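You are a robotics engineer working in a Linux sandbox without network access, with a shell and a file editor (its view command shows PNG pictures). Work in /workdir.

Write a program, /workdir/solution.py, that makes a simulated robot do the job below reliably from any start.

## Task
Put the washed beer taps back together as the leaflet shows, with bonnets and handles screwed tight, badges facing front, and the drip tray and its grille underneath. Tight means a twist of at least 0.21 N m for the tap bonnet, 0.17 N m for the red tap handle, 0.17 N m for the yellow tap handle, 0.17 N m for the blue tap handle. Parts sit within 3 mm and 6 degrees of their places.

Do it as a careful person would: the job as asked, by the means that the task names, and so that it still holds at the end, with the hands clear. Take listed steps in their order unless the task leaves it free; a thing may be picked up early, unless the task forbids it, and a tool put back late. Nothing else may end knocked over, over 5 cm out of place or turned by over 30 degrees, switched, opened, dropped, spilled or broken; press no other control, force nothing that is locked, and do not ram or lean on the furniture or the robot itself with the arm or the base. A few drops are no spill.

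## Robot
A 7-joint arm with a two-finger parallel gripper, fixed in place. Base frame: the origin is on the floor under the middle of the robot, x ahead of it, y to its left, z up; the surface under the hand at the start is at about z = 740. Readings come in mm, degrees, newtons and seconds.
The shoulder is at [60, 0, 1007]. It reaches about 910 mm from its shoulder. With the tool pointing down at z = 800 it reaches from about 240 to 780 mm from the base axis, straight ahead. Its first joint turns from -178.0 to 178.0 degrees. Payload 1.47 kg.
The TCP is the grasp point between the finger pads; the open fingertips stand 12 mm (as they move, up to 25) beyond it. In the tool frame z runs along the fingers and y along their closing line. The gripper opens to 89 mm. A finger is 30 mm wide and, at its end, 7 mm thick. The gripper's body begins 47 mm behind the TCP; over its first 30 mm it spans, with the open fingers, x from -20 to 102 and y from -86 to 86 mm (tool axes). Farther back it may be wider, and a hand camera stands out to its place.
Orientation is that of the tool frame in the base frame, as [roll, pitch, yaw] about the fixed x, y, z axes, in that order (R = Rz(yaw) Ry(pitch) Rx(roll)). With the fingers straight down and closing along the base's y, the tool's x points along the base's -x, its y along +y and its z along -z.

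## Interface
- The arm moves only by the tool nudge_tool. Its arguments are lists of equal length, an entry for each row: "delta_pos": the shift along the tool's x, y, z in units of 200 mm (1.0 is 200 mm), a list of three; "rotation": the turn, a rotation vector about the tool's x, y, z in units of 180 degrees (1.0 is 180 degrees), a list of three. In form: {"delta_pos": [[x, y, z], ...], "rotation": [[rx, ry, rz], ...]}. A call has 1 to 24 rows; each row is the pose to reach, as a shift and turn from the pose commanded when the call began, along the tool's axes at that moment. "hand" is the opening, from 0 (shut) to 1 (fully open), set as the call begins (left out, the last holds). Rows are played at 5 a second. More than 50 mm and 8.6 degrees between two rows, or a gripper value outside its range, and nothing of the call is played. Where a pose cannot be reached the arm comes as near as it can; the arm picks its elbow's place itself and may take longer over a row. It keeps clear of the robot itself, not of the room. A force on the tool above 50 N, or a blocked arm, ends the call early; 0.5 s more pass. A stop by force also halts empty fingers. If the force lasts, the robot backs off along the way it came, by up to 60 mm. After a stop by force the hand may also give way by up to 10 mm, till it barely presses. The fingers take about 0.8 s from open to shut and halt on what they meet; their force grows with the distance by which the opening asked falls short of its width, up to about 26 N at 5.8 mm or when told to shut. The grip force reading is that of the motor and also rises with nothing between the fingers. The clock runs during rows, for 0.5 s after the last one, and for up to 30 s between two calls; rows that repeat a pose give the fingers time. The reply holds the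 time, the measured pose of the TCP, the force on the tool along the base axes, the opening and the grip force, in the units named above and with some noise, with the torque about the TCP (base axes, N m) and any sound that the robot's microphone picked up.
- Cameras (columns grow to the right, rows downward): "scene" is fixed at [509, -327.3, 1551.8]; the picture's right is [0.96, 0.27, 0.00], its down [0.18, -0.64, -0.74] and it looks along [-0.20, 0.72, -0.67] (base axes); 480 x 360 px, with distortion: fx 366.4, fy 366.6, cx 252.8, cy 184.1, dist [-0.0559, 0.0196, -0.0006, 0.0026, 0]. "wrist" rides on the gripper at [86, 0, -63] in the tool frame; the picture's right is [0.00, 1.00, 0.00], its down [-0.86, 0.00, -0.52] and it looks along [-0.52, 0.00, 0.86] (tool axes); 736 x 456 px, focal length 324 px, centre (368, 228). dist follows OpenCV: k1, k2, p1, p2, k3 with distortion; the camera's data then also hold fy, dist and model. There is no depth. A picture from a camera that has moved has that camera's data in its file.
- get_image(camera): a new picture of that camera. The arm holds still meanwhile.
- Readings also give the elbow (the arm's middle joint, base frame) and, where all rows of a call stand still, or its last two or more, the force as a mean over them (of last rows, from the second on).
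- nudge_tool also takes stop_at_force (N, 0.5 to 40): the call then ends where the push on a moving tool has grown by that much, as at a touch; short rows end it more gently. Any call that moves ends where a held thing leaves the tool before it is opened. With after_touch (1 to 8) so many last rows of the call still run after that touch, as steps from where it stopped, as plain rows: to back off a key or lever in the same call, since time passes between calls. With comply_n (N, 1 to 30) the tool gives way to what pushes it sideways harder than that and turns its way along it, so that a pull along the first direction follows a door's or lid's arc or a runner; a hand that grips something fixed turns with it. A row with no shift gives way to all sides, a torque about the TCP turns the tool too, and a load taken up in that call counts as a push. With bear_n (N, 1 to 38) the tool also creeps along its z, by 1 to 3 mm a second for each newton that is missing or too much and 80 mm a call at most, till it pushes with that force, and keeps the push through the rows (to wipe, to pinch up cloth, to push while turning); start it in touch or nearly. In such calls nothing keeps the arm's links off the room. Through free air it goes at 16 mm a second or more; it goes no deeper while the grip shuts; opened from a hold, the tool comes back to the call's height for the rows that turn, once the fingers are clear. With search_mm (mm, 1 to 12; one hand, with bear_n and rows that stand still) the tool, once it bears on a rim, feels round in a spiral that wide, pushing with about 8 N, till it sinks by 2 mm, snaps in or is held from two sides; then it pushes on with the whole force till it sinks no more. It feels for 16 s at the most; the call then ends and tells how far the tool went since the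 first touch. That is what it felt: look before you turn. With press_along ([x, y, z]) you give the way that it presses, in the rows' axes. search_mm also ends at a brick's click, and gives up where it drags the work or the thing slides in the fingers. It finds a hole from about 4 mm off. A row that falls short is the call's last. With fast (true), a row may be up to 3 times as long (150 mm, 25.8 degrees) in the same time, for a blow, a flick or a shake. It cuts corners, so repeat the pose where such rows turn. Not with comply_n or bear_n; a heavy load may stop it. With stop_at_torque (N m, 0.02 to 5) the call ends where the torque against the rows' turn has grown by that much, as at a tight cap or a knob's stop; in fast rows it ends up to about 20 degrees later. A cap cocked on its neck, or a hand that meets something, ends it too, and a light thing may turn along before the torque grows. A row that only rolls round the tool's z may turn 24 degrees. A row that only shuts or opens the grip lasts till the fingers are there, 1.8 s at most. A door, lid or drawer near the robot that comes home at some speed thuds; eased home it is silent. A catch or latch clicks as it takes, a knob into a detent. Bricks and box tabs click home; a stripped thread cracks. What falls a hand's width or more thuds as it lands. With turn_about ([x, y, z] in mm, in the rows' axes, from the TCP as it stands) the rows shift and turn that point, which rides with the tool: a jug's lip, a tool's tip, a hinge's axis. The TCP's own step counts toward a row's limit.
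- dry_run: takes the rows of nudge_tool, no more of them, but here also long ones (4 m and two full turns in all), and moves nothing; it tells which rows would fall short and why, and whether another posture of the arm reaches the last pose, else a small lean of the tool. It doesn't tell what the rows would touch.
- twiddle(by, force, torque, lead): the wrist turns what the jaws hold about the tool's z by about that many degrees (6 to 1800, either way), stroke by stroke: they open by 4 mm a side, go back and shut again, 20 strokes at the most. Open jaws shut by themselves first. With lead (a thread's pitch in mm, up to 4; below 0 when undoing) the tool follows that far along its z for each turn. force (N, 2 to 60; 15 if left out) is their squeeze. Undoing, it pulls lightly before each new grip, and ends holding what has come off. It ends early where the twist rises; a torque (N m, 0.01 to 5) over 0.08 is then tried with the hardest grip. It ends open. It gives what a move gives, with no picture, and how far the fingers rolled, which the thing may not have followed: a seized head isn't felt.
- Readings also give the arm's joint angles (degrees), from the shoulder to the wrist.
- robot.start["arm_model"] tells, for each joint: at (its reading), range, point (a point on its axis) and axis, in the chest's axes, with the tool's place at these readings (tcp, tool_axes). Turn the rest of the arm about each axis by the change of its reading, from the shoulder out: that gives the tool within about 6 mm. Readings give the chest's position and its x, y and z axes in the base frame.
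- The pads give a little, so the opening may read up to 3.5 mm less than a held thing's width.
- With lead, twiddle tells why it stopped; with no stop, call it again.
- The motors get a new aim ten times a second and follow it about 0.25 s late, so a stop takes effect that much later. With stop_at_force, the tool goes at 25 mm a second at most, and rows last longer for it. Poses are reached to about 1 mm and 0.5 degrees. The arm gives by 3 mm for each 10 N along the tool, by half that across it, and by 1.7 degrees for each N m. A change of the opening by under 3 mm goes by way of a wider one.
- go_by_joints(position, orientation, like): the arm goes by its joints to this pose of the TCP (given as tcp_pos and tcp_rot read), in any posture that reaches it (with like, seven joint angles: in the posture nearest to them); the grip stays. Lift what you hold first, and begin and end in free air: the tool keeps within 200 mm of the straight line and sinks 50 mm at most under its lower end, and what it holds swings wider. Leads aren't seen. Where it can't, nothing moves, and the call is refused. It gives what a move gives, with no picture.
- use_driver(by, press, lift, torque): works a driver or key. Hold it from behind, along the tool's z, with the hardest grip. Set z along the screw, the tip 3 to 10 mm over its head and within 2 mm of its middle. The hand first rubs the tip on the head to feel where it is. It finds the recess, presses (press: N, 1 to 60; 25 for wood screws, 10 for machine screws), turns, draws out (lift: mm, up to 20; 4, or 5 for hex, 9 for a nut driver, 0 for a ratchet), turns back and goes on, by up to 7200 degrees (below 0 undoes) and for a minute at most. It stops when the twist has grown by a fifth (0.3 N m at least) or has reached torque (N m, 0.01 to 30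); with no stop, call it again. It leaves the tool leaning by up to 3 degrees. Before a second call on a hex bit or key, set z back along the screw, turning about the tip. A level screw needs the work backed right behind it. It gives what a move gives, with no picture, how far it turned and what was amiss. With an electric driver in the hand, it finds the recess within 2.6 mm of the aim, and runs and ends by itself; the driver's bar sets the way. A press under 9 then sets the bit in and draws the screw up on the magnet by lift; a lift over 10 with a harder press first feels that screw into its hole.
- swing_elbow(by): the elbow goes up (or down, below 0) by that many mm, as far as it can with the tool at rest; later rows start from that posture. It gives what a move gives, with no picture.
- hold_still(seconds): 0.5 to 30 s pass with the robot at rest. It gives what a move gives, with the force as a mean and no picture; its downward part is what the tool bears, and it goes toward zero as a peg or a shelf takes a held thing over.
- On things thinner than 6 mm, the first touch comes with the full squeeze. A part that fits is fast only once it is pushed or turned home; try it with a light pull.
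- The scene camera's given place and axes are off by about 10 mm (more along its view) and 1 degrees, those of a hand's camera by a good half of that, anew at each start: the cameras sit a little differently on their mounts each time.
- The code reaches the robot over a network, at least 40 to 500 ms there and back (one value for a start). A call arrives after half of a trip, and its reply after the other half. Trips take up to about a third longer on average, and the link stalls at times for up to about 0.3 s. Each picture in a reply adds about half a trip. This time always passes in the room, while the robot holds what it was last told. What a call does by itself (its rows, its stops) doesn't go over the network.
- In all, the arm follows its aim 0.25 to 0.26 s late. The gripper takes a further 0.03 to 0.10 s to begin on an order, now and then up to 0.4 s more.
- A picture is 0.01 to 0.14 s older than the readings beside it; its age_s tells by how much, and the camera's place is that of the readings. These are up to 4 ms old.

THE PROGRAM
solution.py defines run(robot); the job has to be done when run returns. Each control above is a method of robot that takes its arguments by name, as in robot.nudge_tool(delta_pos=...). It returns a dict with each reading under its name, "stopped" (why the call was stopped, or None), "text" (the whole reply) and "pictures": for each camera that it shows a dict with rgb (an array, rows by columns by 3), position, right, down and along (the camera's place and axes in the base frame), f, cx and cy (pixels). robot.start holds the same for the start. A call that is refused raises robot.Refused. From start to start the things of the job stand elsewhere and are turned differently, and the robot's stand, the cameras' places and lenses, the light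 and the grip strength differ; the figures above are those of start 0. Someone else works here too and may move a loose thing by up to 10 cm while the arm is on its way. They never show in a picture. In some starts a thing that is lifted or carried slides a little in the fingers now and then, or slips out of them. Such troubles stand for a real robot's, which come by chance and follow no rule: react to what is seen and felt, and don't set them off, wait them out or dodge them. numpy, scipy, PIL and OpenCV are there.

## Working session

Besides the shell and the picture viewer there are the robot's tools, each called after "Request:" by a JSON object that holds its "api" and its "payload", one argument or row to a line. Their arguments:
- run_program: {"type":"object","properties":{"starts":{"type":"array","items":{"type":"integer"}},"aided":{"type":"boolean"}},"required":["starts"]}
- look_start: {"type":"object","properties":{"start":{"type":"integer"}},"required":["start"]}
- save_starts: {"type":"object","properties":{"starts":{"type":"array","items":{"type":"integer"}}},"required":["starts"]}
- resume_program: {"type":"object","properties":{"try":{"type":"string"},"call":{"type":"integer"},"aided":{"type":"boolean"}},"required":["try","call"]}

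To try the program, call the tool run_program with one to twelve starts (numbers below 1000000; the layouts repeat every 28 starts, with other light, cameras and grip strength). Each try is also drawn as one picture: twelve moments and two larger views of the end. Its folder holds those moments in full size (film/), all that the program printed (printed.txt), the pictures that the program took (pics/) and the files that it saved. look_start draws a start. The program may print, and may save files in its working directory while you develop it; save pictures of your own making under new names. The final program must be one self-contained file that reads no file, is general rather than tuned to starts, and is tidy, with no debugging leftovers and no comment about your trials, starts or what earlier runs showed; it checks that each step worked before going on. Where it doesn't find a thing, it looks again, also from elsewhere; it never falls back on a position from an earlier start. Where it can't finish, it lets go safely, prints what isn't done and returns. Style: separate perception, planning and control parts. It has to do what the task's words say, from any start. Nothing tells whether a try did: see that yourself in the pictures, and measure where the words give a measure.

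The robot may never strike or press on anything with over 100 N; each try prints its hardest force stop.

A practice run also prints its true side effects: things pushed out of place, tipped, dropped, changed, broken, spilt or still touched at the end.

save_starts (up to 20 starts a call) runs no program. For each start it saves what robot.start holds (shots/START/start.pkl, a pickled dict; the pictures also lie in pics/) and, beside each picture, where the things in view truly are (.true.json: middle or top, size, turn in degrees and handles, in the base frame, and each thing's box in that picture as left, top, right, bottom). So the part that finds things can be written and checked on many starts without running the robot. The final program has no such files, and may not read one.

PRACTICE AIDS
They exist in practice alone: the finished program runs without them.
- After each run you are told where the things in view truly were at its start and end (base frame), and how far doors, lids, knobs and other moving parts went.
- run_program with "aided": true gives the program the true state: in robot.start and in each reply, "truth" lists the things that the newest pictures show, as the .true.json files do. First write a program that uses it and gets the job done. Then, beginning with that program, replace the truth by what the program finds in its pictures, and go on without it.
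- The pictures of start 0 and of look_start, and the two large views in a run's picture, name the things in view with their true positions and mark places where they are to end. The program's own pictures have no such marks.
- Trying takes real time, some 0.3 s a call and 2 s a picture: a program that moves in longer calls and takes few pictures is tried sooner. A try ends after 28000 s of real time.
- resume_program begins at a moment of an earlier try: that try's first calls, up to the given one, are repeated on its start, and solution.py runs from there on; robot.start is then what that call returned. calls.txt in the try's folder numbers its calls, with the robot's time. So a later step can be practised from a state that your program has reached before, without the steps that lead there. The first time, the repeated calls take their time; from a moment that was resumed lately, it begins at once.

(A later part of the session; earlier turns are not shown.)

```bash
cd /workdir; ls; cat build.sh; wc -l src/*.py
```

```text
__pycache__
build.sh
dev
pics
runs
shots
solution.py
src
src_v1
start0
v
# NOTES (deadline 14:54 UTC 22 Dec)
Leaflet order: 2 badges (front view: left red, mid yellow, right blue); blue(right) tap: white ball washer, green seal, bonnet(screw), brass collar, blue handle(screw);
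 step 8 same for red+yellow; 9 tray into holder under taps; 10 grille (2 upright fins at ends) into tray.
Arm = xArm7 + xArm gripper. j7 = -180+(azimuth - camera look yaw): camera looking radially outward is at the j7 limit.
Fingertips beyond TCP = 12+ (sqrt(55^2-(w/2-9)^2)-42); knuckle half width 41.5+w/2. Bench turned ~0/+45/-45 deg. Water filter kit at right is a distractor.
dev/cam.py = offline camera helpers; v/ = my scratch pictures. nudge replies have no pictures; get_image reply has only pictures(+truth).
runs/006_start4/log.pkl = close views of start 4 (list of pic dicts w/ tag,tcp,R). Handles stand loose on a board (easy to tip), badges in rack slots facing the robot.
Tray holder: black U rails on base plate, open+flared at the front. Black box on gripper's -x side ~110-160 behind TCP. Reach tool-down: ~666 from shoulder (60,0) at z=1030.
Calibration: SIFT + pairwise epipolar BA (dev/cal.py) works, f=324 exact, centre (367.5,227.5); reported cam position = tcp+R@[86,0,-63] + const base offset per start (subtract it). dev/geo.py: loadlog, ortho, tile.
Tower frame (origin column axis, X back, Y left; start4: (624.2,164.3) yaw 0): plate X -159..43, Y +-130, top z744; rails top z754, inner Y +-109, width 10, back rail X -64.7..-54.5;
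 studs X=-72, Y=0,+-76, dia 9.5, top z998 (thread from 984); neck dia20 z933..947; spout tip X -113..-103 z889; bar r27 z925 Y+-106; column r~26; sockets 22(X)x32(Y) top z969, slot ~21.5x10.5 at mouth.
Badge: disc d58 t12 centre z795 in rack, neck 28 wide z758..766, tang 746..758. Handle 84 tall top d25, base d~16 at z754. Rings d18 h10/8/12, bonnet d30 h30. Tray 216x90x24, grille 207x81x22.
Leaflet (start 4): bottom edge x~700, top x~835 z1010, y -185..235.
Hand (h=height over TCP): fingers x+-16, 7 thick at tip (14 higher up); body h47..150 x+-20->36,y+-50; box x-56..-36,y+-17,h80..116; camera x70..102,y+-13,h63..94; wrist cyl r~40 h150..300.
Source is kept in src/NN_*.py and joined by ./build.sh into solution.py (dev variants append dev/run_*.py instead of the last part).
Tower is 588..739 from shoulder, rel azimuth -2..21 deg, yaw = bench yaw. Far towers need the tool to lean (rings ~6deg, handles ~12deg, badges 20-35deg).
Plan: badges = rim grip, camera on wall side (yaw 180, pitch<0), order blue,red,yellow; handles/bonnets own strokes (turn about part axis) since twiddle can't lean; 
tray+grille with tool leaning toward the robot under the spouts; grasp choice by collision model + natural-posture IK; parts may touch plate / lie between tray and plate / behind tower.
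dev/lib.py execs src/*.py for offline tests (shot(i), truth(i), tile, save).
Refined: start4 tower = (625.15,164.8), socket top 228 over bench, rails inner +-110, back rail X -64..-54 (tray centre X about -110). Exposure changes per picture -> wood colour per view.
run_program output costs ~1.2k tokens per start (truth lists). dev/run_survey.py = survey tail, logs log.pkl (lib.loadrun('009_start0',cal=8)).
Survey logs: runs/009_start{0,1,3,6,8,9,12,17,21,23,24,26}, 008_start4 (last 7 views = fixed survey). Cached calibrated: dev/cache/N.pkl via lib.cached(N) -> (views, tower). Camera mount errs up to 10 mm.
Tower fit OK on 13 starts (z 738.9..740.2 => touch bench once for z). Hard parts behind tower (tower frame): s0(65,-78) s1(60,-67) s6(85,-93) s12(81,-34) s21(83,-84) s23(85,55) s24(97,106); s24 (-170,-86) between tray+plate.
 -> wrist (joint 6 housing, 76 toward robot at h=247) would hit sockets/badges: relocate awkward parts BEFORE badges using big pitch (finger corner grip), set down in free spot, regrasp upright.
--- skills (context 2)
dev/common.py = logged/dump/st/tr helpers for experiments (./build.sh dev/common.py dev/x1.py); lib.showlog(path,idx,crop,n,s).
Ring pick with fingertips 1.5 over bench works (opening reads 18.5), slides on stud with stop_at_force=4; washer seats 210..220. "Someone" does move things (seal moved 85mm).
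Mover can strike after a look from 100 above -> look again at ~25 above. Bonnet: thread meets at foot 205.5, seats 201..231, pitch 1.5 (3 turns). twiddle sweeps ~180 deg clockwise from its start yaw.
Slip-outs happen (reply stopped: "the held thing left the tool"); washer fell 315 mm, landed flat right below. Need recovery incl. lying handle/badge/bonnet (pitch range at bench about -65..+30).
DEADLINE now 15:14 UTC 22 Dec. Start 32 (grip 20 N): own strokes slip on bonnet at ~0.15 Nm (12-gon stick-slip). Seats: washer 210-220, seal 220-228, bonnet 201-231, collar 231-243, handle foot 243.
Rings that snag at stud top drop home on release. Red handle on blue stud did not engage a thread.
resume_program diverges when force stops were involved (relative rows) - avoid.
#!/bin/bash
# ./build.sh            -> the real program (dev lines stripped);  ./build.sh dev/x.py -> with a dev tail
cd /workdir
if [ $# -eq 0 ]; then cat src/*.py | grep -v -E "^\s*(note\(|spy\(|print\('      )" > solution.py; else cat src/*.py $@ > solution.py; fi
python3 -m py_compile solution.py && wc -l solution.py
   157 src/10_head.py
    58 src/15_solids.py
   176 src/20_views.py
   201 src/30_outline.py
    84 src/40_tower.py
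   258 src/45_things.py
   140 src/47_fallen.py
    68 src/48_room.py
   189 src/50_scene.py
   201 src/60_reach.py
   305 src/65_grips.py
   166 src/70_arm.py
   352 src/75_hand.py
   224 src/80_fitting.py
    70 src/90_run.py
  2649 total
```

```bash
cd /workdir; ./build.sh dev/trace.py; cat dev/trace.py; cat src/10_head.py src/90_run.py
```

```text
2719 solution.py


# ---- dev tracing ----
import pickle,time,traceback,sys,builtins
LOG=[]; TAG=['']; SC=[None]; PICK=slice(None); _steps=steps; steps=lambda s:_steps(s)[PICK]; OUT=open('log.txt','w',buffering=1)
def print(*a,**k): builtins.print(*a,file=OUT)
np.set_printoptions(precision=1,suppress=True,linewidth=200)
def _look(self):
    r=self.robot.get_image(camera='wrist'); p=r['pictures']['wrist']
    q=dict(p); q['rgb']=cv2.imencode('.png',p['rgb'])[1]
    h=HAND[0]
    LOG.append(dict(pic=q,o=self.tool.origin,a=self.tool.axes,opening=self.opening,q=self.reading['joint angles'],truth=r.get('truth'),tag=TAG[0],t=self.reading['time_s'],
        held=h and h.thing and (h.thing.kind,h.held.origin.copy(),h.held.axes.copy())))
    self.truth=r.get('truth')
    if h and h.thing and self.truth:
        th=h.thing; mid=(self.tool@h.held).outer(HEIGHT[th.kind]/2*UP)
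        c=[t for t in self.truth if np.linalg.norm(t['centre']-mid)<25 and th.kind in t['name']]
        if c: t=min(c,key=lambda t:np.linalg.norm(t['centre']-mid)); print('   in hand off',(t['centre']-mid)@self.tool.axes,'tilt',t['tilt'])
    return View(p,self.tool,self.opening,self.mount)
Arm.look=_look
HAND=[None]
def spy(arm,kind,look=True):
    if look: arm.look()
    c=[t for t in arm.truth or [] if kind in t['name'] and np.linalg.norm((t['centre']-arm.pose.point)[:2])<25 and t['centre'][2]>900]
    print('      spy',[(t['centre'],t['yaw'],t['tilt']) for t in c])
def note(arm,text):
    r=arm.reading
    print(f"   [{len(LOG)}] {r['time_s']:.0f}s",text,'F',r['force'],'Tz',r['ft_torque'][2],'w',r['opening'],r['grasp_force'],(r['stopped'] or '')[8:40])
_play=Arm.play
def play(self,*a,**k):
    try: return _play(self,*a,**k)
    finally:
        for l in self.reading['text'].split('\n'):
            if 'heard' in l.lower() or 'out of reach' in l: print('      SOUND',f"{self.reading['time_s']:.0f}s",l[:200])
Arm.play=play
_fetch=Hand.fetch
def fetch(self,kind,tap):
    TAG[0]=f'{kind} {tap}'; HAND[0]=self; SC[0]=self.scene; print(kind,tap,f"cpu {time.process_time():.0f}"); _fetch(self,kind,tap)
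    a=self.arm; note(a,f"holds {self.scene.tower.inner(self.thing.middle)} axis {self.thing.axis} yaw {a.aim.yaw-self.scene.tower.yaw:.0f} pitch {a.aim.pitch:.0f} q {np.round(a.reading['joint angles']).astype(int)}")
Hand.fetch=fetch
_first=first_survey
def first_survey(arm):
    s=_first(arm); SC[0]=s; print('tower',s.tower.origin,round(s.tower.yaw,2),'mount',arm.mount.error,'missing',s.missing()); return s
_run=run
def run(robot):
    global ARM
    _init=Arm.__init__
    def init(self,robot):
        global ARM; _init(self,robot); ARM=self
    Arm.__init__=init
    try: _run(robot); note(ARM,'END')
    except Exception: print(traceback.format_exc(limit=-4)); note(ARM,'CRASH'); ARM.look()
    finally:
        s=SC[0]
        dump(dict(log=LOG,error=ARM.mount.error,tower=s and (s.tower.origin,s.tower.axes),wood=s and s.wood),open('trace.pkl','wb'))
CALLS=[]
def _wrap(name):
    f=getattr(Arm,name)
    def g(self,*a,**k):
        before=self.aim; r0=self.reading
        try: return f(self,*a,**k)
        finally:
            if self.reading is not r0:
                want=a[0][-1] if name=='play' else self.aim
                CALLS.append((name,self.reading['time_s'],before.point.copy(),want.point.copy(),want.axes,self.tool.origin,self.tool.axes,self.reading['stopped'],len(a[0]) if name=='play' else 0,sorted(k),self.reading['joint angles'],self.reading['force']))
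    setattr(Arm,name,g)
for _n in ('play','raise_elbow'): _wrap(_n)
import atexit
_dump=pickle.dump
def dump(o,f): o['calls']=CALLS; _dump(o,f)
"""Put the washed beer taps back together in the order of their leaflet.

Lengths are in mm, angles in degrees and forces in N. The tower's frame has its origin on the
column's axis, x towards the back, y to the left as seen from the front, and the base's z.
"""
import time
from contextlib import suppress
from copy import copy
from dataclasses import dataclass, replace
from functools import lru_cache
from heapq import heappop, heappush
from itertools import islice, permutations, product, takewhile

import cv2
import numpy as np
from scipy.optimize import least_squares
from scipy.sparse.csgraph import dijkstra
from scipy.spatial.transform import Rotation

# ======================================================================================
# Shapes of the things (heights are counted from the bench top)
# ======================================================================================

NOMINAL_BENCH_Z = 740.0

PLATE_X, PLATE_Y, PLATE_TOP = (-159.0, 44.0), 130.0, 4.0
RAIL_X, RAIL_Y, RAIL_TOP = (-62.0, -54.0), (110.0, 120.0), 15.0
STUD_X, STUD_RADIUS, STUD_TOP, NECK_TOP = -72.0, 4.75, 258.0, 210.0
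SOCKET_HALF, SOCKET_FOOT, SOCKET_TOP = (11.0, 16.0), 212.0, 228.0
BAR_RADIUS, BAR_HALF, BAR_HEIGHT, COLUMN_RADIUS = 27.0, 112.0, 185.0, 27.0
SPOUT_X, SPOUT_HEIGHT = -108.0, 149.0
TAP_Y = {"red": 76.0, "yellow": 0.0, "blue": -76.0}

RINGS, SCREWED, PANS = ("washer", "seal", "collar"), ("bonnet", "handle"), ("tray", "grille")
COLOURED = ("handle", "badge")
RADIUS = {"washer": 9.5, "seal": 9.5, "collar": 9.5, "bonnet": 15.0, "handle": 12.4, "badge": 29.0}
HEIGHT = {"washer": 10.0, "seal": 8.0, "collar": 12.0, "bonnet": 30.0, "handle": 84.0, "badge": 78.0,
          "tray": 24.0, "grille": 22.0}
SEAT = {"washer": 210.0, "seal": 220.0, "collar": 231.0, "bonnet": 201.0, "handle": 243.0, "badge": 214.0,
        "tray": 5.0, "grille": 19.0}
BOARD_TOP, RACK_SEAT = 14.0, 6.0
BONNET_BORE, FERRULE = 12.0, 16.0
BADGE_CENTRE, BADGE_HALF, BADGE_STEM = 49.0, 6.0, (((4.5, 10.0), (0.0, 12.0)), ((5.5, 14.0), (12.0, 23.0)))
TRAY_HALF, TRAY_WALL, TRAY_X = (45.0, 108.0), 3.0, -106.5
GRILLE_HALF, GRILLE_TOP, FIN_Y, FIN_HALF = (40.5, 103.5), 5.0, 88.5, (22.0, 2.5)
LEAFLET_HALF, LEAFLET_LENGTH, LEAFLET_LEAN, LEAFLET_FOOT = 210.0, 300.0, 30.0, 6.0


# ======================================================================================
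# Geometry
# ======================================================================================

UP = np.array([0.0, 0.0, 1.0])
TOOL_DOWN = np.diag([-1.0, 1.0, -1.0])


def unit(v):
    return v / np.linalg.norm(v, axis=-1, keepdims=True)


def wrap(angle, period=360.0):
    return (angle + period / 2) % period - period / 2


def bearing(v):
    return float(np.degrees(np.arctan2(v[1], v[0])))


def heading(angle):
    return np.array([np.cos(np.radians(angle)), np.sin(np.radians(angle)), 0.0])


def turn_z(angle):
    cosine, sine = np.cos(np.radians(angle)), np.sin(np.radians(angle))
    return np.array([[cosine, -sine, 0.0], [sine, cosine, 0.0], [0.0, 0.0, 1.0]])


def turn_by(vector):
    return Rotation.from_rotvec(vector, degrees=True).as_matrix()


def turn_vector(matrix):
    return Rotation.from_matrix(matrix).as_rotvec(degrees=True)


@dataclass
class Frame:
    """A rigid placement: origin and axes (as columns) in an outer frame."""
    origin: np.ndarray
    axes: np.ndarray

    @classmethod
    def flat(cls, x, y, z, yaw=0.0):
        return cls(np.array([x, y, z], float), turn_z(yaw))

    @property
    def yaw(self):
        return bearing(self.axes[:, 0])

    def outer(self, points):
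        return np.asarray(points, float) @ self.axes.T + self.origin

    def inner(self, points):
        return (np.asarray(points, float) - self.origin) @ self.axes

    def inverse(self):
        return Frame(-self.origin @ self.axes, self.axes.T)

    def __matmul__(self, other):
        return Frame(self.outer(other.origin), self.axes @ other.axes)


@dataclass
class Pose:
    """A tool pose. yaw is the way the hand camera looks and counts whole turns; a pitch above
    zero swings the fingertips that way, a roll above zero swings them to the left. With
    bent_up, the wrist is bent upwards from the forearm."""
    point: np.ndarray
    yaw: float
    pitch: float = 0.0
    roll: float = 0.0
    bent_up: bool = False

    @property
    def axes(self):
        angles = [self.yaw, -self.pitch, self.roll]
        return Rotation.from_euler("ZYX", angles, degrees=True).as_matrix() @ TOOL_DOWN

    @property
    def frame(self):
        return Frame(np.asarray(self.point, float), self.axes)

    @classmethod
    def of(cls, frame, near_yaw, bent_up=False):
        yaw, pitch, roll = Rotation.from_matrix(frame.axes @ TOOL_DOWN).as_euler("ZYX", degrees=True)
        return cls(frame.origin.copy(), near_yaw + wrap(yaw - near_yaw), -pitch, roll, bent_up)

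    def shifted(self, shift):
        return replace(self, point=self.point + np.asarray(shift, float))

    def raised(self, by):
        return self.shifted(by * UP)

    def at_height(self, z):
        return self.raised(z - self.point[2])

    def towards(self, other, share):
        def mix(a, b):
            return a + share * (b - a)
        return Pose(mix(self.point, other.point), mix(self.yaw, other.yaw),
                    mix(self.pitch, other.pitch), mix(self.roll, other.roll), other.bent_up)

    def turned_about(self, point, angle):
        """The pose after a turn about the upright through a point."""
        return replace(self, point=point + turn_z(angle) @ (self.point - point), yaw=self.yaw + angle)


# ======================================================================================
# The job
# ======================================================================================

LOWER_PARTS = ("washer", "seal", "bonnet", "collar")
AFTER_BADGES = ([(kind, "blue") for kind in LOWER_PARTS + ("handle",)]
                + [(kind, tap) for tap in ("yellow", "red") for kind in LOWER_PARTS]
                + [("handle", "yellow"), ("handle", "red"), ("tray", "holder"), ("grille", "holder")])
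MOST_TRIES = 10


def steps(scene):
    return [("badge", tap) for tap in plan_badges(scene)] + AFTER_BADGES


def do_step(hand, kind, tap):
    """Fit one part; returns None, or why that could not be done."""
    scene, fitter, trouble, reason = hand.scene, Fitter(hand, kind, tap), None, "no grip suits it"
    for _ in range(MOST_TRIES):
        try:
            if trouble:
                hand.recover(trouble, tap)
                trouble = None
            while scene.lost:
                fitter.find(scene.lost[-1])
                scene.lost.pop()
            if not fitter.thing:
                hand.fetch(kind, tap)
                if not fitter.place():
                    hand.set_down(tap)
                    continue
            fitter.finish()
            return None
        except (Trouble, hand.arm.robot.Refused) as problem:
            trouble, reason = problem, str(problem)
            note(hand.arm, f"TROUBLE {trouble} at {hand.scene.tower.inner(hand.arm.pose.point)}")
            spy(hand.arm, kind)
            if isinstance(trouble, Hopeless):
                break
    hand.let_go(trouble, tap)
    return reason


def do_steps(hand, undone):
    """Do these steps in their order, striking off each that is done and noting the reason if not."""
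    blocked = set()
    for kind, tap in list(undone):
        undone[kind, tap] = "a part under it is not in place" if tap in blocked else do_step(hand, kind, tap)
        if undone[kind, tap] is None:
            del undone[kind, tap]
        elif kind != "badge":
            blocked.add(tap)


def run(robot):
    arm = Arm(robot)
    try:
        hand = Hand(arm, first_survey(arm))
        hand.look_elsewhere()
    except (Trouble, robot.Refused) as problem:
        print(f"Nothing is done: {problem}.")
        return
    undone = dict.fromkeys(steps(hand.scene))
    for _ in range(2):
        do_steps(hand, undone)
    hand.park()
    for (kind, tap), reason in undone.items():
        print(f"Not done: the {kind} ({tap}), because {reason}.")
    if not undone:
        print("All parts are in place, and the bonnets and handles are tight.")
```

```bash
cd /workdir; cat src/80_fitting.py src/75_hand.py
```

```text
# ======================================================================================
# Control: fitting the parts
# ======================================================================================

THREAD_PITCH, THREAD_LENGTH = 1.5, 4.5
TIGHT = {"bonnet": 0.21, "handle": 0.17}
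SNUG = 0.12
SLACK = {"badge": 7.5, "bonnet": 4.0, "handle": 4.0, "tray": 4.0, "grille": 4.5}
FUNNEL_HEIGHT, PUSHER_REACH = 12.3, 16.2


class Fitter:
    """Puts one part in its place, makes it fast, and checks that it is there."""

    def __init__(self, hand, kind, tap):
        self.hand, self.arm, self.scene = hand, hand.arm, hand.scene
        self.kind, self.tap, self.seat = kind, tap, hand.scene.seat(kind, tap)
        self.turned, self.felt_home = 0.0, False

    @property
    def thing(self):
        return self.hand.thing or self.scene.fitted(self.kind, self.tap)

    def place(self):
        """Put the held part on its seat and let go; False if that can't be done the way it is held."""
        hand, kind, thing = self.hand, self.kind, self.thing
        placing = hand.bring(lambda pose: plan_placing(self.scene, thing, self.tap, pose), entry_height(kind))
        if placing is None:
            return False
        height = self.insert(placing.pose)
        self.turned, self.felt_home = 0.0, kind not in SCREWED and abs(height) < 2.5
        if placing.stroke:
            self.stroke(placing.stroke, 15.0, stop_at_torque=SNUG)
        hand.release({"tray": 13, "grille": 9}.get(kind, 7))
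        thing.frame, thing.fitted_at = self.seat @ Frame.flat(-TRAY_STAGE * (kind == "tray"), 0, 0), self.tap
        return True

    def insert(self, seated):
        """Lower the part till it can be let go; returns how far it is over its seat or its thread."""
        hand, kind = self.hand, self.kind
        if kind == "grille":
            return hand.lower(seated, 4)
        slack = SLACK.get(kind, STUD_TOP - SEAT[kind] - 8.0)
        if kind == "badge":
            height, slack = hand.feel_in(seated, self.seat, slack, 5, BADGE_NUDGES), FUNNEL_HEIGHT
        else:
            height = hand.feel_in(seated.raised(THREAD_LENGTH * (kind in SCREWED)), self.seat, slack, 8, ROUND_NUDGES)
        if height >= slack:
            raise Trouble("it does not go in")
        if height < -3.5 and kind in SCREWED:
            raise Trouble("it does not meet its thread")
        return height

    def find(self, thing):
        """Search for a lost thing. It counts as put in if it has dropped onto its seat or its thread."""
        mine = thing.kind == self.kind
        if mine and self.kind in RINGS and np.hypot(*self.seat.inner(thing.middle)[:2]) < 15 and self.feels_seated():
            self.scene.things.append(thing)
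        elif self.hand.search(thing, self.seat):
            *aside, height = self.seat.inner(thing.frame.origin)
            note(self.arm, f"found {self.scene.tower.inner(thing.middle)} axis {thing.axis}")
            if not mine or np.hypot(*aside) > 2.0 or abs(height) > 2.5 + THREAD_LENGTH * (self.kind in SCREWED):
                return
        else:
            return
        thing.frame, thing.fitted_at, self.felt_home = self.seat, self.tap, self.kind not in SCREWED

    def finish(self):
        """Bring the part from where it was put to where it has to be, and check that."""
        {"bonnet": self.tighten, "handle": self.tighten, "tray": self.push_home, "grille": self.bed_in}.get(
            self.kind, self.confirm)()

    def shows_seated(self, views):
        found, support = refined(self.thing, views, "z")
        note(self.arm, f"inspect {found.name} {self.seat.inner(found.frame.origin)} support {support:.2f}")
        return support > 0.4 and abs(self.seat.inner(found.frame.origin)[2]) < 2.5

    def feels_seated(self):
        """Shut the fingers round the stud just over a ring's seat; True if the ring is between them."""
        arm, opening = self.arm, WIDTH[self.kind] + 8
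        regrip = plan_regrip(self.scene, self.thing or Thing(self.kind, self.seat), self.tap)
        if regrip is None:
            return False
        self.hand.back_off()
        self.hand.travel(regrip.pose.raised(entry_height(self.kind)), opening)
        width = arm.set_opening(0.0) if self.hand.lower(regrip.pose.raised(1.5), 5, below=0.0) < 3.0 else 0.0
        note(arm, f"inspect by pinch {width:.1f}")
        arm.set_opening(opening)
        self.hand.back_off()
        return abs(width - WIDTH[self.kind]) < 3.0

    def confirm(self):
        """Rise clear of the part. Unless it was felt to arrive on its seat, it has to be found there."""
        arm, kind = self.arm, self.kind
        if np.linalg.norm(arm.aim.point - self.thing.middle) < 50:
            arm.move(arm.aim.raised(55 if kind == "badge" else entry_height(kind)), step=20.0)
        if self.felt_home:
            return
        if not (self.feels_seated() if kind in RINGS else self.shows_seated([arm.look()])
                or self.shows_seated(self.hand.look_at(self.seat.outer(HEIGHT[kind] * UP)))):
            self.scene.lose(self.thing)
            raise Trouble("it is not in its place")

    def stroke(self, angle, step, **options):
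        """Shut the fingers and turn the part clockwise by up to an angle; True if it went all the way."""
        arm, start = self.arm, self.arm.aim
        turns = np.linspace(0, angle, int(np.ceil(angle / step)) + 1)
        rows = [start.turned_about(self.seat.origin, -turn).raised(-THREAD_PITCH * turn / 360) for turn in turns]
        free = arm.play(rows[:1] + rows, 0.0, fast=abs(start.pitch) > 0.1, **options)
        note(arm, f"{self.turned:.0f} + {start.yaw - arm.aim.yaw:.0f} pitch {arm.aim.pitch:.0f}")
        self.turned += start.yaw - arm.aim.yaw
        if abs(arm.opening - WIDTH[self.kind]) > 3.0:
            raise Slipped(arm.tool)
        return free

    def next_stroke(self, strokes, angle, step, **options):
        """Open the fingers, turn them back, and make a stroke."""
        arm = self.arm
        start = strokes.pose.raised(max(THREAD_LENGTH - THREAD_PITCH * self.turned / 360, 0.0))
        back = start.yaw - arm.aim.yaw
        shares = np.linspace(1, 0, int(abs(back) / 21) + 2)[1:]
        rows = [start.turned_about(self.seat.origin, -back * share) for share in shares]
        if not arm.play([arm.aim] + rows, WIDTH[self.kind] + 8, fast=True):
            raise Trouble("the hand does not turn freely round it")
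        return self.stroke(min(angle, strokes.stroke), step, **options)

    def run_down(self, strokes):
        """Turn the part till its twist is over what counts as tight; False if it never gets so."""
        for _ in range(int(1800 / strokes.stroke) + 2):
            if not self.next_stroke(strokes, LONGEST_STROKE, 17.0, stop_at_torque=SNUG):
                self.next_stroke(strokes, 88, 22.0, stop_at_torque=TIGHT[self.kind] + 0.03)
                if "torque" in self.arm.stopped:
                    return True
        return False

    def tighten(self):
        """A stroke that is stopped springs back, so the last ones are let slip in the pads."""
        arm, kind, thing = self.arm, self.kind, self.thing
        strokes = plan_regrip(self.scene, thing, self.tap)
        if strokes is None:
            raise Hopeless("there is no room to turn it")
        if abs(strokes.pose.pitch - arm.aim.pitch) > 1.5 or np.linalg.norm(strokes.pose.point - arm.aim.point) > 25:
            self.hand.back_off()
            self.hand.travel(strokes.pose.raised(entry_height(kind) + THREAD_LENGTH), WIDTH[kind] + 8)
            if self.hand.lower(strokes.pose.raised(THREAD_LENGTH), 6, below=0.0) > 3.0:
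                raise Trouble("the fingers do not get round it")
        try:
            if not self.run_down(strokes):
                raise Hopeless("it does not get tight")
            self.felt_home = self.turned > 0.85 * 360 * THREAD_LENGTH / THREAD_PITCH
            for _ in range(3):
                spy(arm, kind)
                self.next_stroke(strokes, 66, 22.0)
                if arm.reading["ft_torque"][2] >= TIGHT[kind]:
                    break
        except Slipped:
            self.scene.lose(thing)
            raise
        finally:
            arm.set_opening(WIDTH[kind] + 8)
        spy(arm, kind)
        self.confirm()

    def push_home(self):
        """Push the tray to the back of its holder with the shut fingertips."""
        arm, tower, tray = self.arm, self.scene.tower, self.thing
        self.hand.back_off()
        pusher = plan_pusher(self.scene, tray)
        self.hand.travel(pusher.raised(35), 0.0)
        arm.move(pusher, step=15.0)
        arm.go(pusher.shifted(55 * tower.axes[:, 0]), step=4.0, stop_at_force=8)
        front = tower.inner(arm.pose.point)[0]
        note(arm, f"pushed {tower.inner(arm.pose.point)}")
        arm.move(pusher, pusher.raised(35), step=15.0)
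        if abs(front - (TRAY_X - TRAY_HALF[0] - PUSHER_REACH)) > 2.5:
            tray.frame = self.seat @ Frame.flat(front + PUSHER_REACH + TRAY_HALF[0] - TRAY_X, 0, 0)
            raise Trouble("it does not slide home in its holder")
        found, support = refined(replace(tray, frame=self.seat), [arm.look()], "xyc", (5, 3, 2))
        miss = self.seat.inverse() @ found.frame
        note(arm, f"tray {miss.origin} {miss.yaw:.1f} {support:.2f}")
        tray.frame = self.seat @ Frame.flat(*miss.origin / 2) if support > GOOD_SUPPORT and np.linalg.norm(miss.origin) < 2.8 else self.seat

    def touch(self, pose):
        """Lower the open fingers onto the grille on both sides of a fin; returns how high it lies there."""
        arm, hand = self.arm, self.hand
        if np.linalg.norm(pose.point - arm.aim.point) > 40:
            hand.back_off()
            hand.travel(pose.raised(HOVER["grille"]), WIDTH["grille"] + 9)
        else:
            arm.move(arm.aim.raised(7.0), pose.at_height(arm.aim.point[2] + 7.0), step=6.0)
        height = hand.lower(pose, 3)
        note(arm, f"grille end at {height:.1f}")
        return height

    def slide(self, shift):
        """Take the grille by the fin that is between the fingers and move it a little."""
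        try:
            if self.arm.set_opening(0.0) > WIDTH["grille"] / 2:
                self.arm.go(self.arm.aim.shifted(shift), step=1.5, stop_at_force=6)
        finally:
            self.arm.set_opening(WIDTH["grille"] + 9)

    def bed_in(self):
        """Feel how the grille lies, and slide it downhill for as long as an edge rests on the tray's rim."""
        arm, back, pulled = self.arm, self.seat.axes[:, 0], False
        ends = [grip.pose.raised(-TIP_LIFT) for grip in pan_grips(self.thing, arm.aim.pitch if arm.aim.bent_up else -55, False)]
        for _ in range(7):
            ends.sort(key=lambda end: np.linalg.norm(end.point - arm.aim.point))
            heights = [self.touch(end) for end in ends]
            if min(heights) < -2.5 or max(heights) > 15.0:
                break
            if max(heights) < SLACK["grille"]:
                self.hand.back_off()
                return Fitter(self.hand, "tray", self.tap).push_home() if pulled else None
            low, high = (ends[index] for index in np.argsort(heights))
            slope = self.touch(high.shifted(-22 * back)) - self.touch(high)
            across = 2.5 * np.sign(slope) * (abs(slope) > 1.2)
            along = 1.5 * unit(low.point - high.point) * (np.ptp(heights) > 4.0)
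            self.slide(across * back + along)
            ends, pulled = [end.shifted(along) for end in ends], pulled or across < 0
        self.scene.lose(self.thing)
        raise Trouble("it does not lie level in the tray")


# ======================================================================================
# Control: looking round, fetching and carrying
# ======================================================================================

# Tool poses in the tower's frame (point, yaw, pitch) from which the whole work place is seen.
SURVEY = [((-215, 30, 330), -30, 22), ((-270, 220, 330), -25, 10), ((-290, 290, 290), -5, 0),
          ((-230, -190, 330), -50, 0), ((-230, -260, 330), -130, -10), ((-60, -290, 310), -180, -28),
          ((-15, 0, 375), -180, -27), ((-150, 230, 320), -180, -20), ((-250, 130, 330), -270, 0),
          ((-110, -190, 330), -265, 22)]
# Turns of the hand and shifts to the left with which one spot is looked at, the most wanted first.
SIDES = [(70, 0), (0, 0), (-70, 0), (120, 0), (-120, 0), (70, -70), (-70, 70), (0, 110), (0, -110), (90, -140), (-90, 140)]
SURE_RATING, LEAST_RATING = 0.64, 0.42

# Shifts along a seat's x and y, and turns about its z, with which a part that catches is tried again.
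ROUND_NUDGES = [(*(radius * heading(angle))[:2], 0.0)
                for radius, angles in ((1.8, range(0, 360, 90)), (3.5, range(22, 360, 45))) for angle in angles]
BADGE_NUDGES = [sign * np.array(nudge) for nudge in ((0, 2.5, 0), (0, 0, 3), (1.5, 0, 0), (0, 4.5, 0), (0, 0, 6), (3, 0, 0))
                for sign in (1, -1)]


def within_reach(pose):
    """The pose, turned and drawn in as far as the arm needs."""
    for _ in range(40):
        posture = Posture.of(pose)
        if abs(posture.twist) > WIDEST_TWIST - 8:
            pose = replace(pose, yaw=pose.yaw + 4 * np.sign(posture.twist))
        elif posture.stretch > LONGEST_STRETCH - 18:
            pose = pose.shifted(-10 * heading(azimuth(pose.point)))
    return pose


def survey_poses(tower):
    return [within_reach(Pose(tower.outer(point), tower.yaw + yaw, pitch)) for point, yaw, pitch in SURVEY]


def first_survey(arm):
    """Find the tower from high up, look at the bench from all round it, and build the scene."""
    views, sightings = [], []
    for side in (20, 60, -25, 0, 40, -50):
        pose = Pose(SHOULDER * [1, 1, 0] + 340 * heading(side) + (NOMINAL_BENCH_Z + 430) * UP, side - 40.0)
        (arm.move if views else arm.jump)(pose)
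        views.append(arm.look())
        sightings.append(find_tower(views[-1]))
        if sightings[-1][1] > 0.75:
            break
    rough, score = max(sightings, key=lambda sighting: sighting[1])
    if score < 0.55:
        raise Trouble("the tower is nowhere to be seen")
    survey = survey_poses(rough)
    for pose in survey:
        arm.move(pose, rest=2)
        views.append(arm.look())
    calibrate(arm.mount, views)
    tower, support = refine_tower(views[-len(survey):], rough)
    if support < GOOD_SUPPORT:
        raise Trouble("the tower's place could not be measured")
    return Scene(tower, survey, views[-len(survey):])


class Hand:
    """Goes about the scene without touching it, takes things up and sets them down."""

    def __init__(self, arm, scene):
        self.arm, self.scene = arm, scene
        self.thing, self.held = None, None
        self.perch = arm.aim

    def room(self, opening):
        load = [solid.within(self.held) for solid in self.thing.body] if self.thing else []
        return Room(self.scene.solids(self.thing), self.scene.floor, opening, load)

    def travel(self, goal, opening=None):
        arm = self.arm
        if goal.bent_up != arm.aim.bent_up:
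            tower = self.scene.tower
            spot = tower.outer((-90, np.copysign(290, tower.inner(goal.point)[1] - 150), 280))
            switch = within_reach(unwound(Pose(spot, azimuth(spot) - 180, -15.0)))
            postures = [switch, replace(switch, pitch=-80.0, bent_up=True)]
            self.travel(postures[arm.aim.bent_up], opening)
            arm.jump(postures[goal.bent_up])
        way = self.room(max(arm.opening, opening or 0.0)).route(arm.aim, goal)
        if way is None:
            raise NoWay("there is no clear way")
        if len(way) > 1 and not self.thing:
            arm.move(way[0], opening=opening, rest=0)
            arm.raise_elbow()
            way, opening = way[1:], None
        arm.move(*way, opening=opening)
        arm.raise_elbow()
        self.perch = goal

    def back_off(self):
        """Go up again to where the last way through free air ended."""
        arm = self.arm
        if np.linalg.norm((self.perch.point - arm.aim.point)[:2]) < 80 and self.perch.point[2] > arm.aim.point[2]:
            arm.go(arm.aim.at_height(self.perch.point[2]), step=10.0, stop_at_force=20)

    def lookouts(self, poses):
        """These poses, each drawn in and raised as far as is needed to be in reach and well clear."""
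        room = self.room(FULL_OPENING)
        for pose in poses:
            raised = (within_reach(pose.raised(rise)) for rise in range(0, 200, 20))
            yield from islice((higher for higher in raised if room.clearance(higher) > 15), 1)

    def look_from(self, poses):
        arm, views = self.arm, []
        for pose in self.lookouts(poses):
            with suppress(NoWay):
                self.travel(pose)
                if arm.opening < FULL_OPENING - 5:
                    arm.set_opening(FULL_OPENING)
                views.append(arm.look())
        return views

    def look_around(self, point):
        """Pictures of a spot from three sides, from which nothing hides it if that can be."""
        back, above = azimuth(point) - 180, point + 170 * UP
        poses = self.lookouts(Pose(above - 20 * heading(back + turn) - aside * heading(back + 90), back + turn, -12.0)
                              for turn, aside in SIDES)
        poses = sorted(poses, key=lambda pose: not self.scene.in_sight(pose.frame.outer(CAMERA_IN_TOOL), point))
        return self.look_from(sorted(poses[:3], key=lambda pose: -pose.yaw))

    def look_elsewhere(self):
        """Look for the missing things from other places than before."""
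        shifts = self.scene.tower.axes @ np.array([[45, -45, -40], [-45, 45, -40]]).T
        for shift in shifts.T:
            if self.scene.missing():
                self.scene.take_stock(self.look_from([pose.shifted(shift) for pose in self.scene.survey]))

    def look_at(self, point):
        """Pictures of a point on the tower from both its sides."""
        back = azimuth(point) - 180
        return self.look_from([Pose(point + 50 * UP + 40 * heading(back), back + turn, -10.0) for turn in (100, -100)])

    def sightings(self, thing, seat):
        """Look for a lost thing further and further afield; yields where it may be, with a rating."""
        scene = self.scene
        last = thing.middle * [1, 1, 0] + scene.floor * UP
        over = thing.kind not in PANS and np.linalg.norm((last - seat.origin)[:2]) < 30
        close = self.look_at(seat.outer(HEIGHT[thing.kind] * UP)) if over else []
        if over and thing.kind not in RINGS:
            found, support = over_seat(thing, close, seat)
            yield found, support + 0.1
        close += self.look_around(last)
        yield from scene.sight_standing(thing, close, scene.around(last, 140)) if close else ()
        yield from scene.sight(thing, close, last)
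        wide = self.look_from(scene.survey)
        yield from scene.sight_standing(thing, wide, Plan(scene.tower, WORK_X, WORK_Y, 1.5))
        spots = scene.novelties(wide, last)
        print('      novelties', [scene.tower.inner(spot)[:2] for spot in spots])
        for spot in spots[:8]:
            yield from scene.sight(thing, wide + close + self.look_around(spot), spot)

    def search(self, thing, seat):
        """Take the first sure sighting of a lost thing, or else the best; False if none will do."""
        best, top = None, LEAST_RATING
        for found, rating in self.sightings(thing, seat):
            print('      sighting', found and (self.scene.tower.inner(found.middle), found.axis, self.scene.vacant(found)), f'{rating:.2f}')
            if found and self.scene.vacant(found):
                rating -= 0.15 * sum(np.linalg.norm(found.middle - place) < 10 for place in thing.false_places)
                best, top = (found, rating) if rating > top else (best, top)
                if top >= SURE_RATING:
                    break
        if best:
            thing.frame, thing.confirmed = best.frame, np.linalg.norm(best.middle - thing.middle) < 3.0
            self.scene.things.append(thing)
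        return bool(best)

    def choose(self, things, tap):
        """Of some things, the one that is easiest to get, and its grip."""
        for plan in (plan_transfer, plan_detour):
            options = [(thing, plan(self.scene, thing, tap)) for thing in things]
            options = [(thing, grip) for thing, grip in options if grip]
            if options:
                return min(options, key=lambda option: option[1].cost)
        doubtful = [thing for thing in things if not thing.false_places]
        for thing in doubtful:
            self.scene.lose(thing, checked=True)
        raise (Trouble if doubtful else Hopeless)("it is out of reach" if things else "it is nowhere to be seen")

    def look_again(self, thing):
        """Measure from three sides where a loose thing is; returns how far from its known place."""
        before = thing.middle
        if not self.scene.find_again(thing, self.look_around(before)):
            self.scene.lose(thing, checked=bool(thing.false_places or thing.lying))
            raise Trouble("it is no longer where it was")
        return np.linalg.norm(thing.middle - before)

    def fetch(self, kind, tap):
        """Take up a part of this kind, after a last look at it from close by."""
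        scene = self.scene
        if not scene.loose(kind, tap):
            self.look_elsewhere()
        if not scene.loose(kind, tap):
            self.search(Thing(kind, Frame(scene.survey[0].point, np.eye(3)), tap * (kind in COLOURED)), scene.seat(kind, tap))
        thing, grip = self.choose(scene.loose(kind, tap), tap)
        for _ in range(4):
            thing.missed_grips += (grip.pose,)
            self.travel(grip.pose.raised(grip.hover), grip.opening)
            hold = thing.frame.inverse() @ grip.pose.frame
            if scene.in_place(thing, self.arm.look()) or thing.confirmed:
                thing.confirmed = False
                return self.grasp(thing, replace(grip, pose=Pose.of(thing.frame @ hold, grip.pose.yaw, grip.pose.bent_up)))
            thing.missed_grips = thing.missed_grips[:-1]
            thing.confirmed = self.look_again(thing) < 3.0
            thing, grip = self.choose([thing], tap)
        raise Trouble("it does not keep still")

    def grasp(self, thing, grip):
        arm, pose = self.arm, grip.pose
        arrived = arm.go(pose.raised(grip.hover - 3), pose.raised(3.0), pose, step=5.0, stop_at_force=5)
        miss = pose.frame.inner(arm.pose.point)
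        note(arm, f"miss {miss}")
        if not arrived and arm.pose.point[2] - pose.point[2] > 3.0:
            self.scene.lose(thing)
            raise Trouble("the fingers met something on their way down to it")
        if abs(miss[1]) > 0.9:
            arm.go(arm.aim.shifted(-np.clip(miss[1], -1.8, 1.8) * pose.axes[:, 1]), stop_at_force=5)
        width = arm.set_opening(0.0)
        if abs(width - WIDTH[thing.kind] + 0.5) > 2.2:
            arm.set_opening(max(grip.opening, width + 4))
            self.scene.lose(thing, checked=True)
            raise Trouble(f"the fingers shut to {width:.1f} mm on it")
        self.thing, self.held, thing.missed_grips = thing, hold_of(thing, pose), thing.missed_grips[:-1]
        self.held.origin[[0, 2]] += (pose.point - arm.pose.point) @ pose.axes[:, [0, 2]]
        arm.load_width = WIDTH[thing.kind]
        if not arm.go(pose.raised(1.1 * grip.hover), step=10.0, stop_at_force=12, rest=0):
            self.release(8)
            thing.missed_grips += (pose,)
            raise Trouble("it does not come free")

    def bring(self, plan, rise):
        """Carry the load to some height over where a plan wants the tool; the plan's result or None.

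        The load is looked at there, and the plan is made anew if it has moved in the fingers.
        """
        arm, thing = self.arm, self.thing
        for _ in range(3):
            thing.frame = arm.tool @ self.held
            placing = plan(arm.pose)
            if placing is None:
                return None
            self.travel(placing.pose.raised(rise))
            moved = in_fingers(replace(thing, frame=arm.tool @ self.held), arm.look())
            if moved is None:
                break
            self.held = arm.tool.inverse() @ moved
        return placing

    def lower(self, rest, force, below=8.0):
        """Lower the hand till it meets something; returns how high over the given pose it then is."""
        arm, slow, above = self.arm, rest.raised(5.0), rest.at_height(self.arm.aim.point[2] - 2.0)
        if above.point[2] < slow.point[2] + 1 or arm.go(above, slow, step=5.0, stop_at_force=force, rest=0):
            arm.go(rest.raised(-below), step=2.5, stop_at_force=force)
        return arm.pose.point[2] - rest.point[2]

    def feel_in(self, seated, seat, slack, force, nudges):
        """Lower the load to its seat; returns how high over that it then is.

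        Where it catches more than slack too high, it is lowered again at the place to which the
        hand has given way, at the same place, and with each nudge round the deepest place so far.
        """
        arm, height = self.arm, self.lower(seated, force)
        trial, lowest, pending = seated, np.inf, []
        for _ in range(2 * len(nudges)):
            note(arm, f"{'rests' if height < slack else 'catches'} at {height:.1f} off {(arm.pose.point - seated.point) @ seat.axes[:, :2]} turn {trial.yaw - seated.yaw:.0f}")
            if height < lowest - 0.8:
                nudged = [trial.shifted(seat.axes @ (x, y, 0)).turned_about(seat.origin, turn) for x, y, turn in nudges]
                lowest, pending = height, [trial.shifted((arm.pose.point - trial.point) * [1, 1, 0]), trial, *nudged, trial]
            if height < slack or not pending:
                break
            trial = pending.pop(0)
            arm.move(arm.aim.raised(5.0), trial.at_height(arm.aim.point[2] + 5.0), step=4.0)
            height = self.lower(trial, force)
        return height

    def release(self, play):
        thing, self.thing = self.thing, None
        thing.frame, self.arm.load_width = self.arm.tool @ self.held, 0.0
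        self.arm.set_opening(WIDTH[thing.kind] + play)

    def set_down(self, tap):
        """Set the load down where it is easy to take up again, and see how it has come to rest."""
        thing = self.thing
        stopover = self.bring(lambda pose: plan_stopover(self.scene, thing, tap, pose), 35.0)
        if stopover is None:
            return self.lay_aside()
        rest = stopover.pose.frame @ self.held
        if thing.kind == "badge" and rest.axes[2, 2] > 0.9:
            self.feel_in(stopover.pose, rest, 4.0, 5, BADGE_NUDGES)
        else:
            self.lower(stopover.pose, 5, below=25.0)
        self.release(8)
        thing.frame, thing.missed_grips, thing.false_places = rest, (), ()
        if not thing.lying:
            thing.frame = thing.pointing(thing.axis * UP).frame
        self.back_off()
        self.look_again(thing)

    def lay_aside(self):
        """Lower the load onto a free part of the bench, however it hangs, and let go of it there."""
        thing = self.thing
        spot = next(iter(self.scene.free_spots(thing)), self.scene.survey[1].point * [1, 1, 0] + self.scene.floor * UP)
        low = Pose(spot + 20 * UP, azimuth(spot) - 180, -20.0)
        self.travel(low.raised(150))
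        self.lower(low, 5, below=0.0)
        self.release(12)
        self.scene.lose(thing)
        self.arm.move(low.raised(150))

    def straighten(self):
        """Rise out of a strained posture and take an easy one."""
        arm, high = self.arm, self.scene.floor + 430
        arm.go(arm.aim.at_height(high), stop_at_force=15)
        side = azimuth(arm.aim.point)
        self.perch = Pose(SHOULDER * [1, 1, 0] + 380 * heading(side) + high * UP, side - 180)
        arm.jump(self.perch)

    def recover(self, trouble, tap):
        """After some trouble, get the hand empty and into free air."""
        arm, thing = self.arm, self.thing
        if thing and isinstance(trouble, Slipped):
            thing.frame, thing.false_places, self.thing, arm.load_width = trouble.tool @ self.held, (), None, 0.0
            self.scene.lose(thing)
            arm.set_opening(WIDTH[thing.kind] + 6)
        self.back_off()
        if isinstance(trouble, Strained):
            self.straighten()
        if self.thing:
            self.set_down(tap)

    def let_go(self, trouble, tap):
        """When a step is given up, leave nothing in the hand."""
        for _ in range(3):
            try:
                return self.recover(trouble, tap)
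            except (Trouble, self.arm.robot.Refused) as problem:
                trouble = problem
        if self.thing:
            with suppress(Trouble):
                self.lower(self.arm.aim.at_height(self.scene.floor + 30), 5)
            self.scene.lose(self.thing)
            self.release(12)

    def park(self):
        """End high up and clear of everything."""
        try:
            self.travel(self.scene.survey[0])
        except (Trouble, self.arm.robot.Refused):
            self.arm.go(self.arm.aim.raised(80), stop_at_force=5)
```

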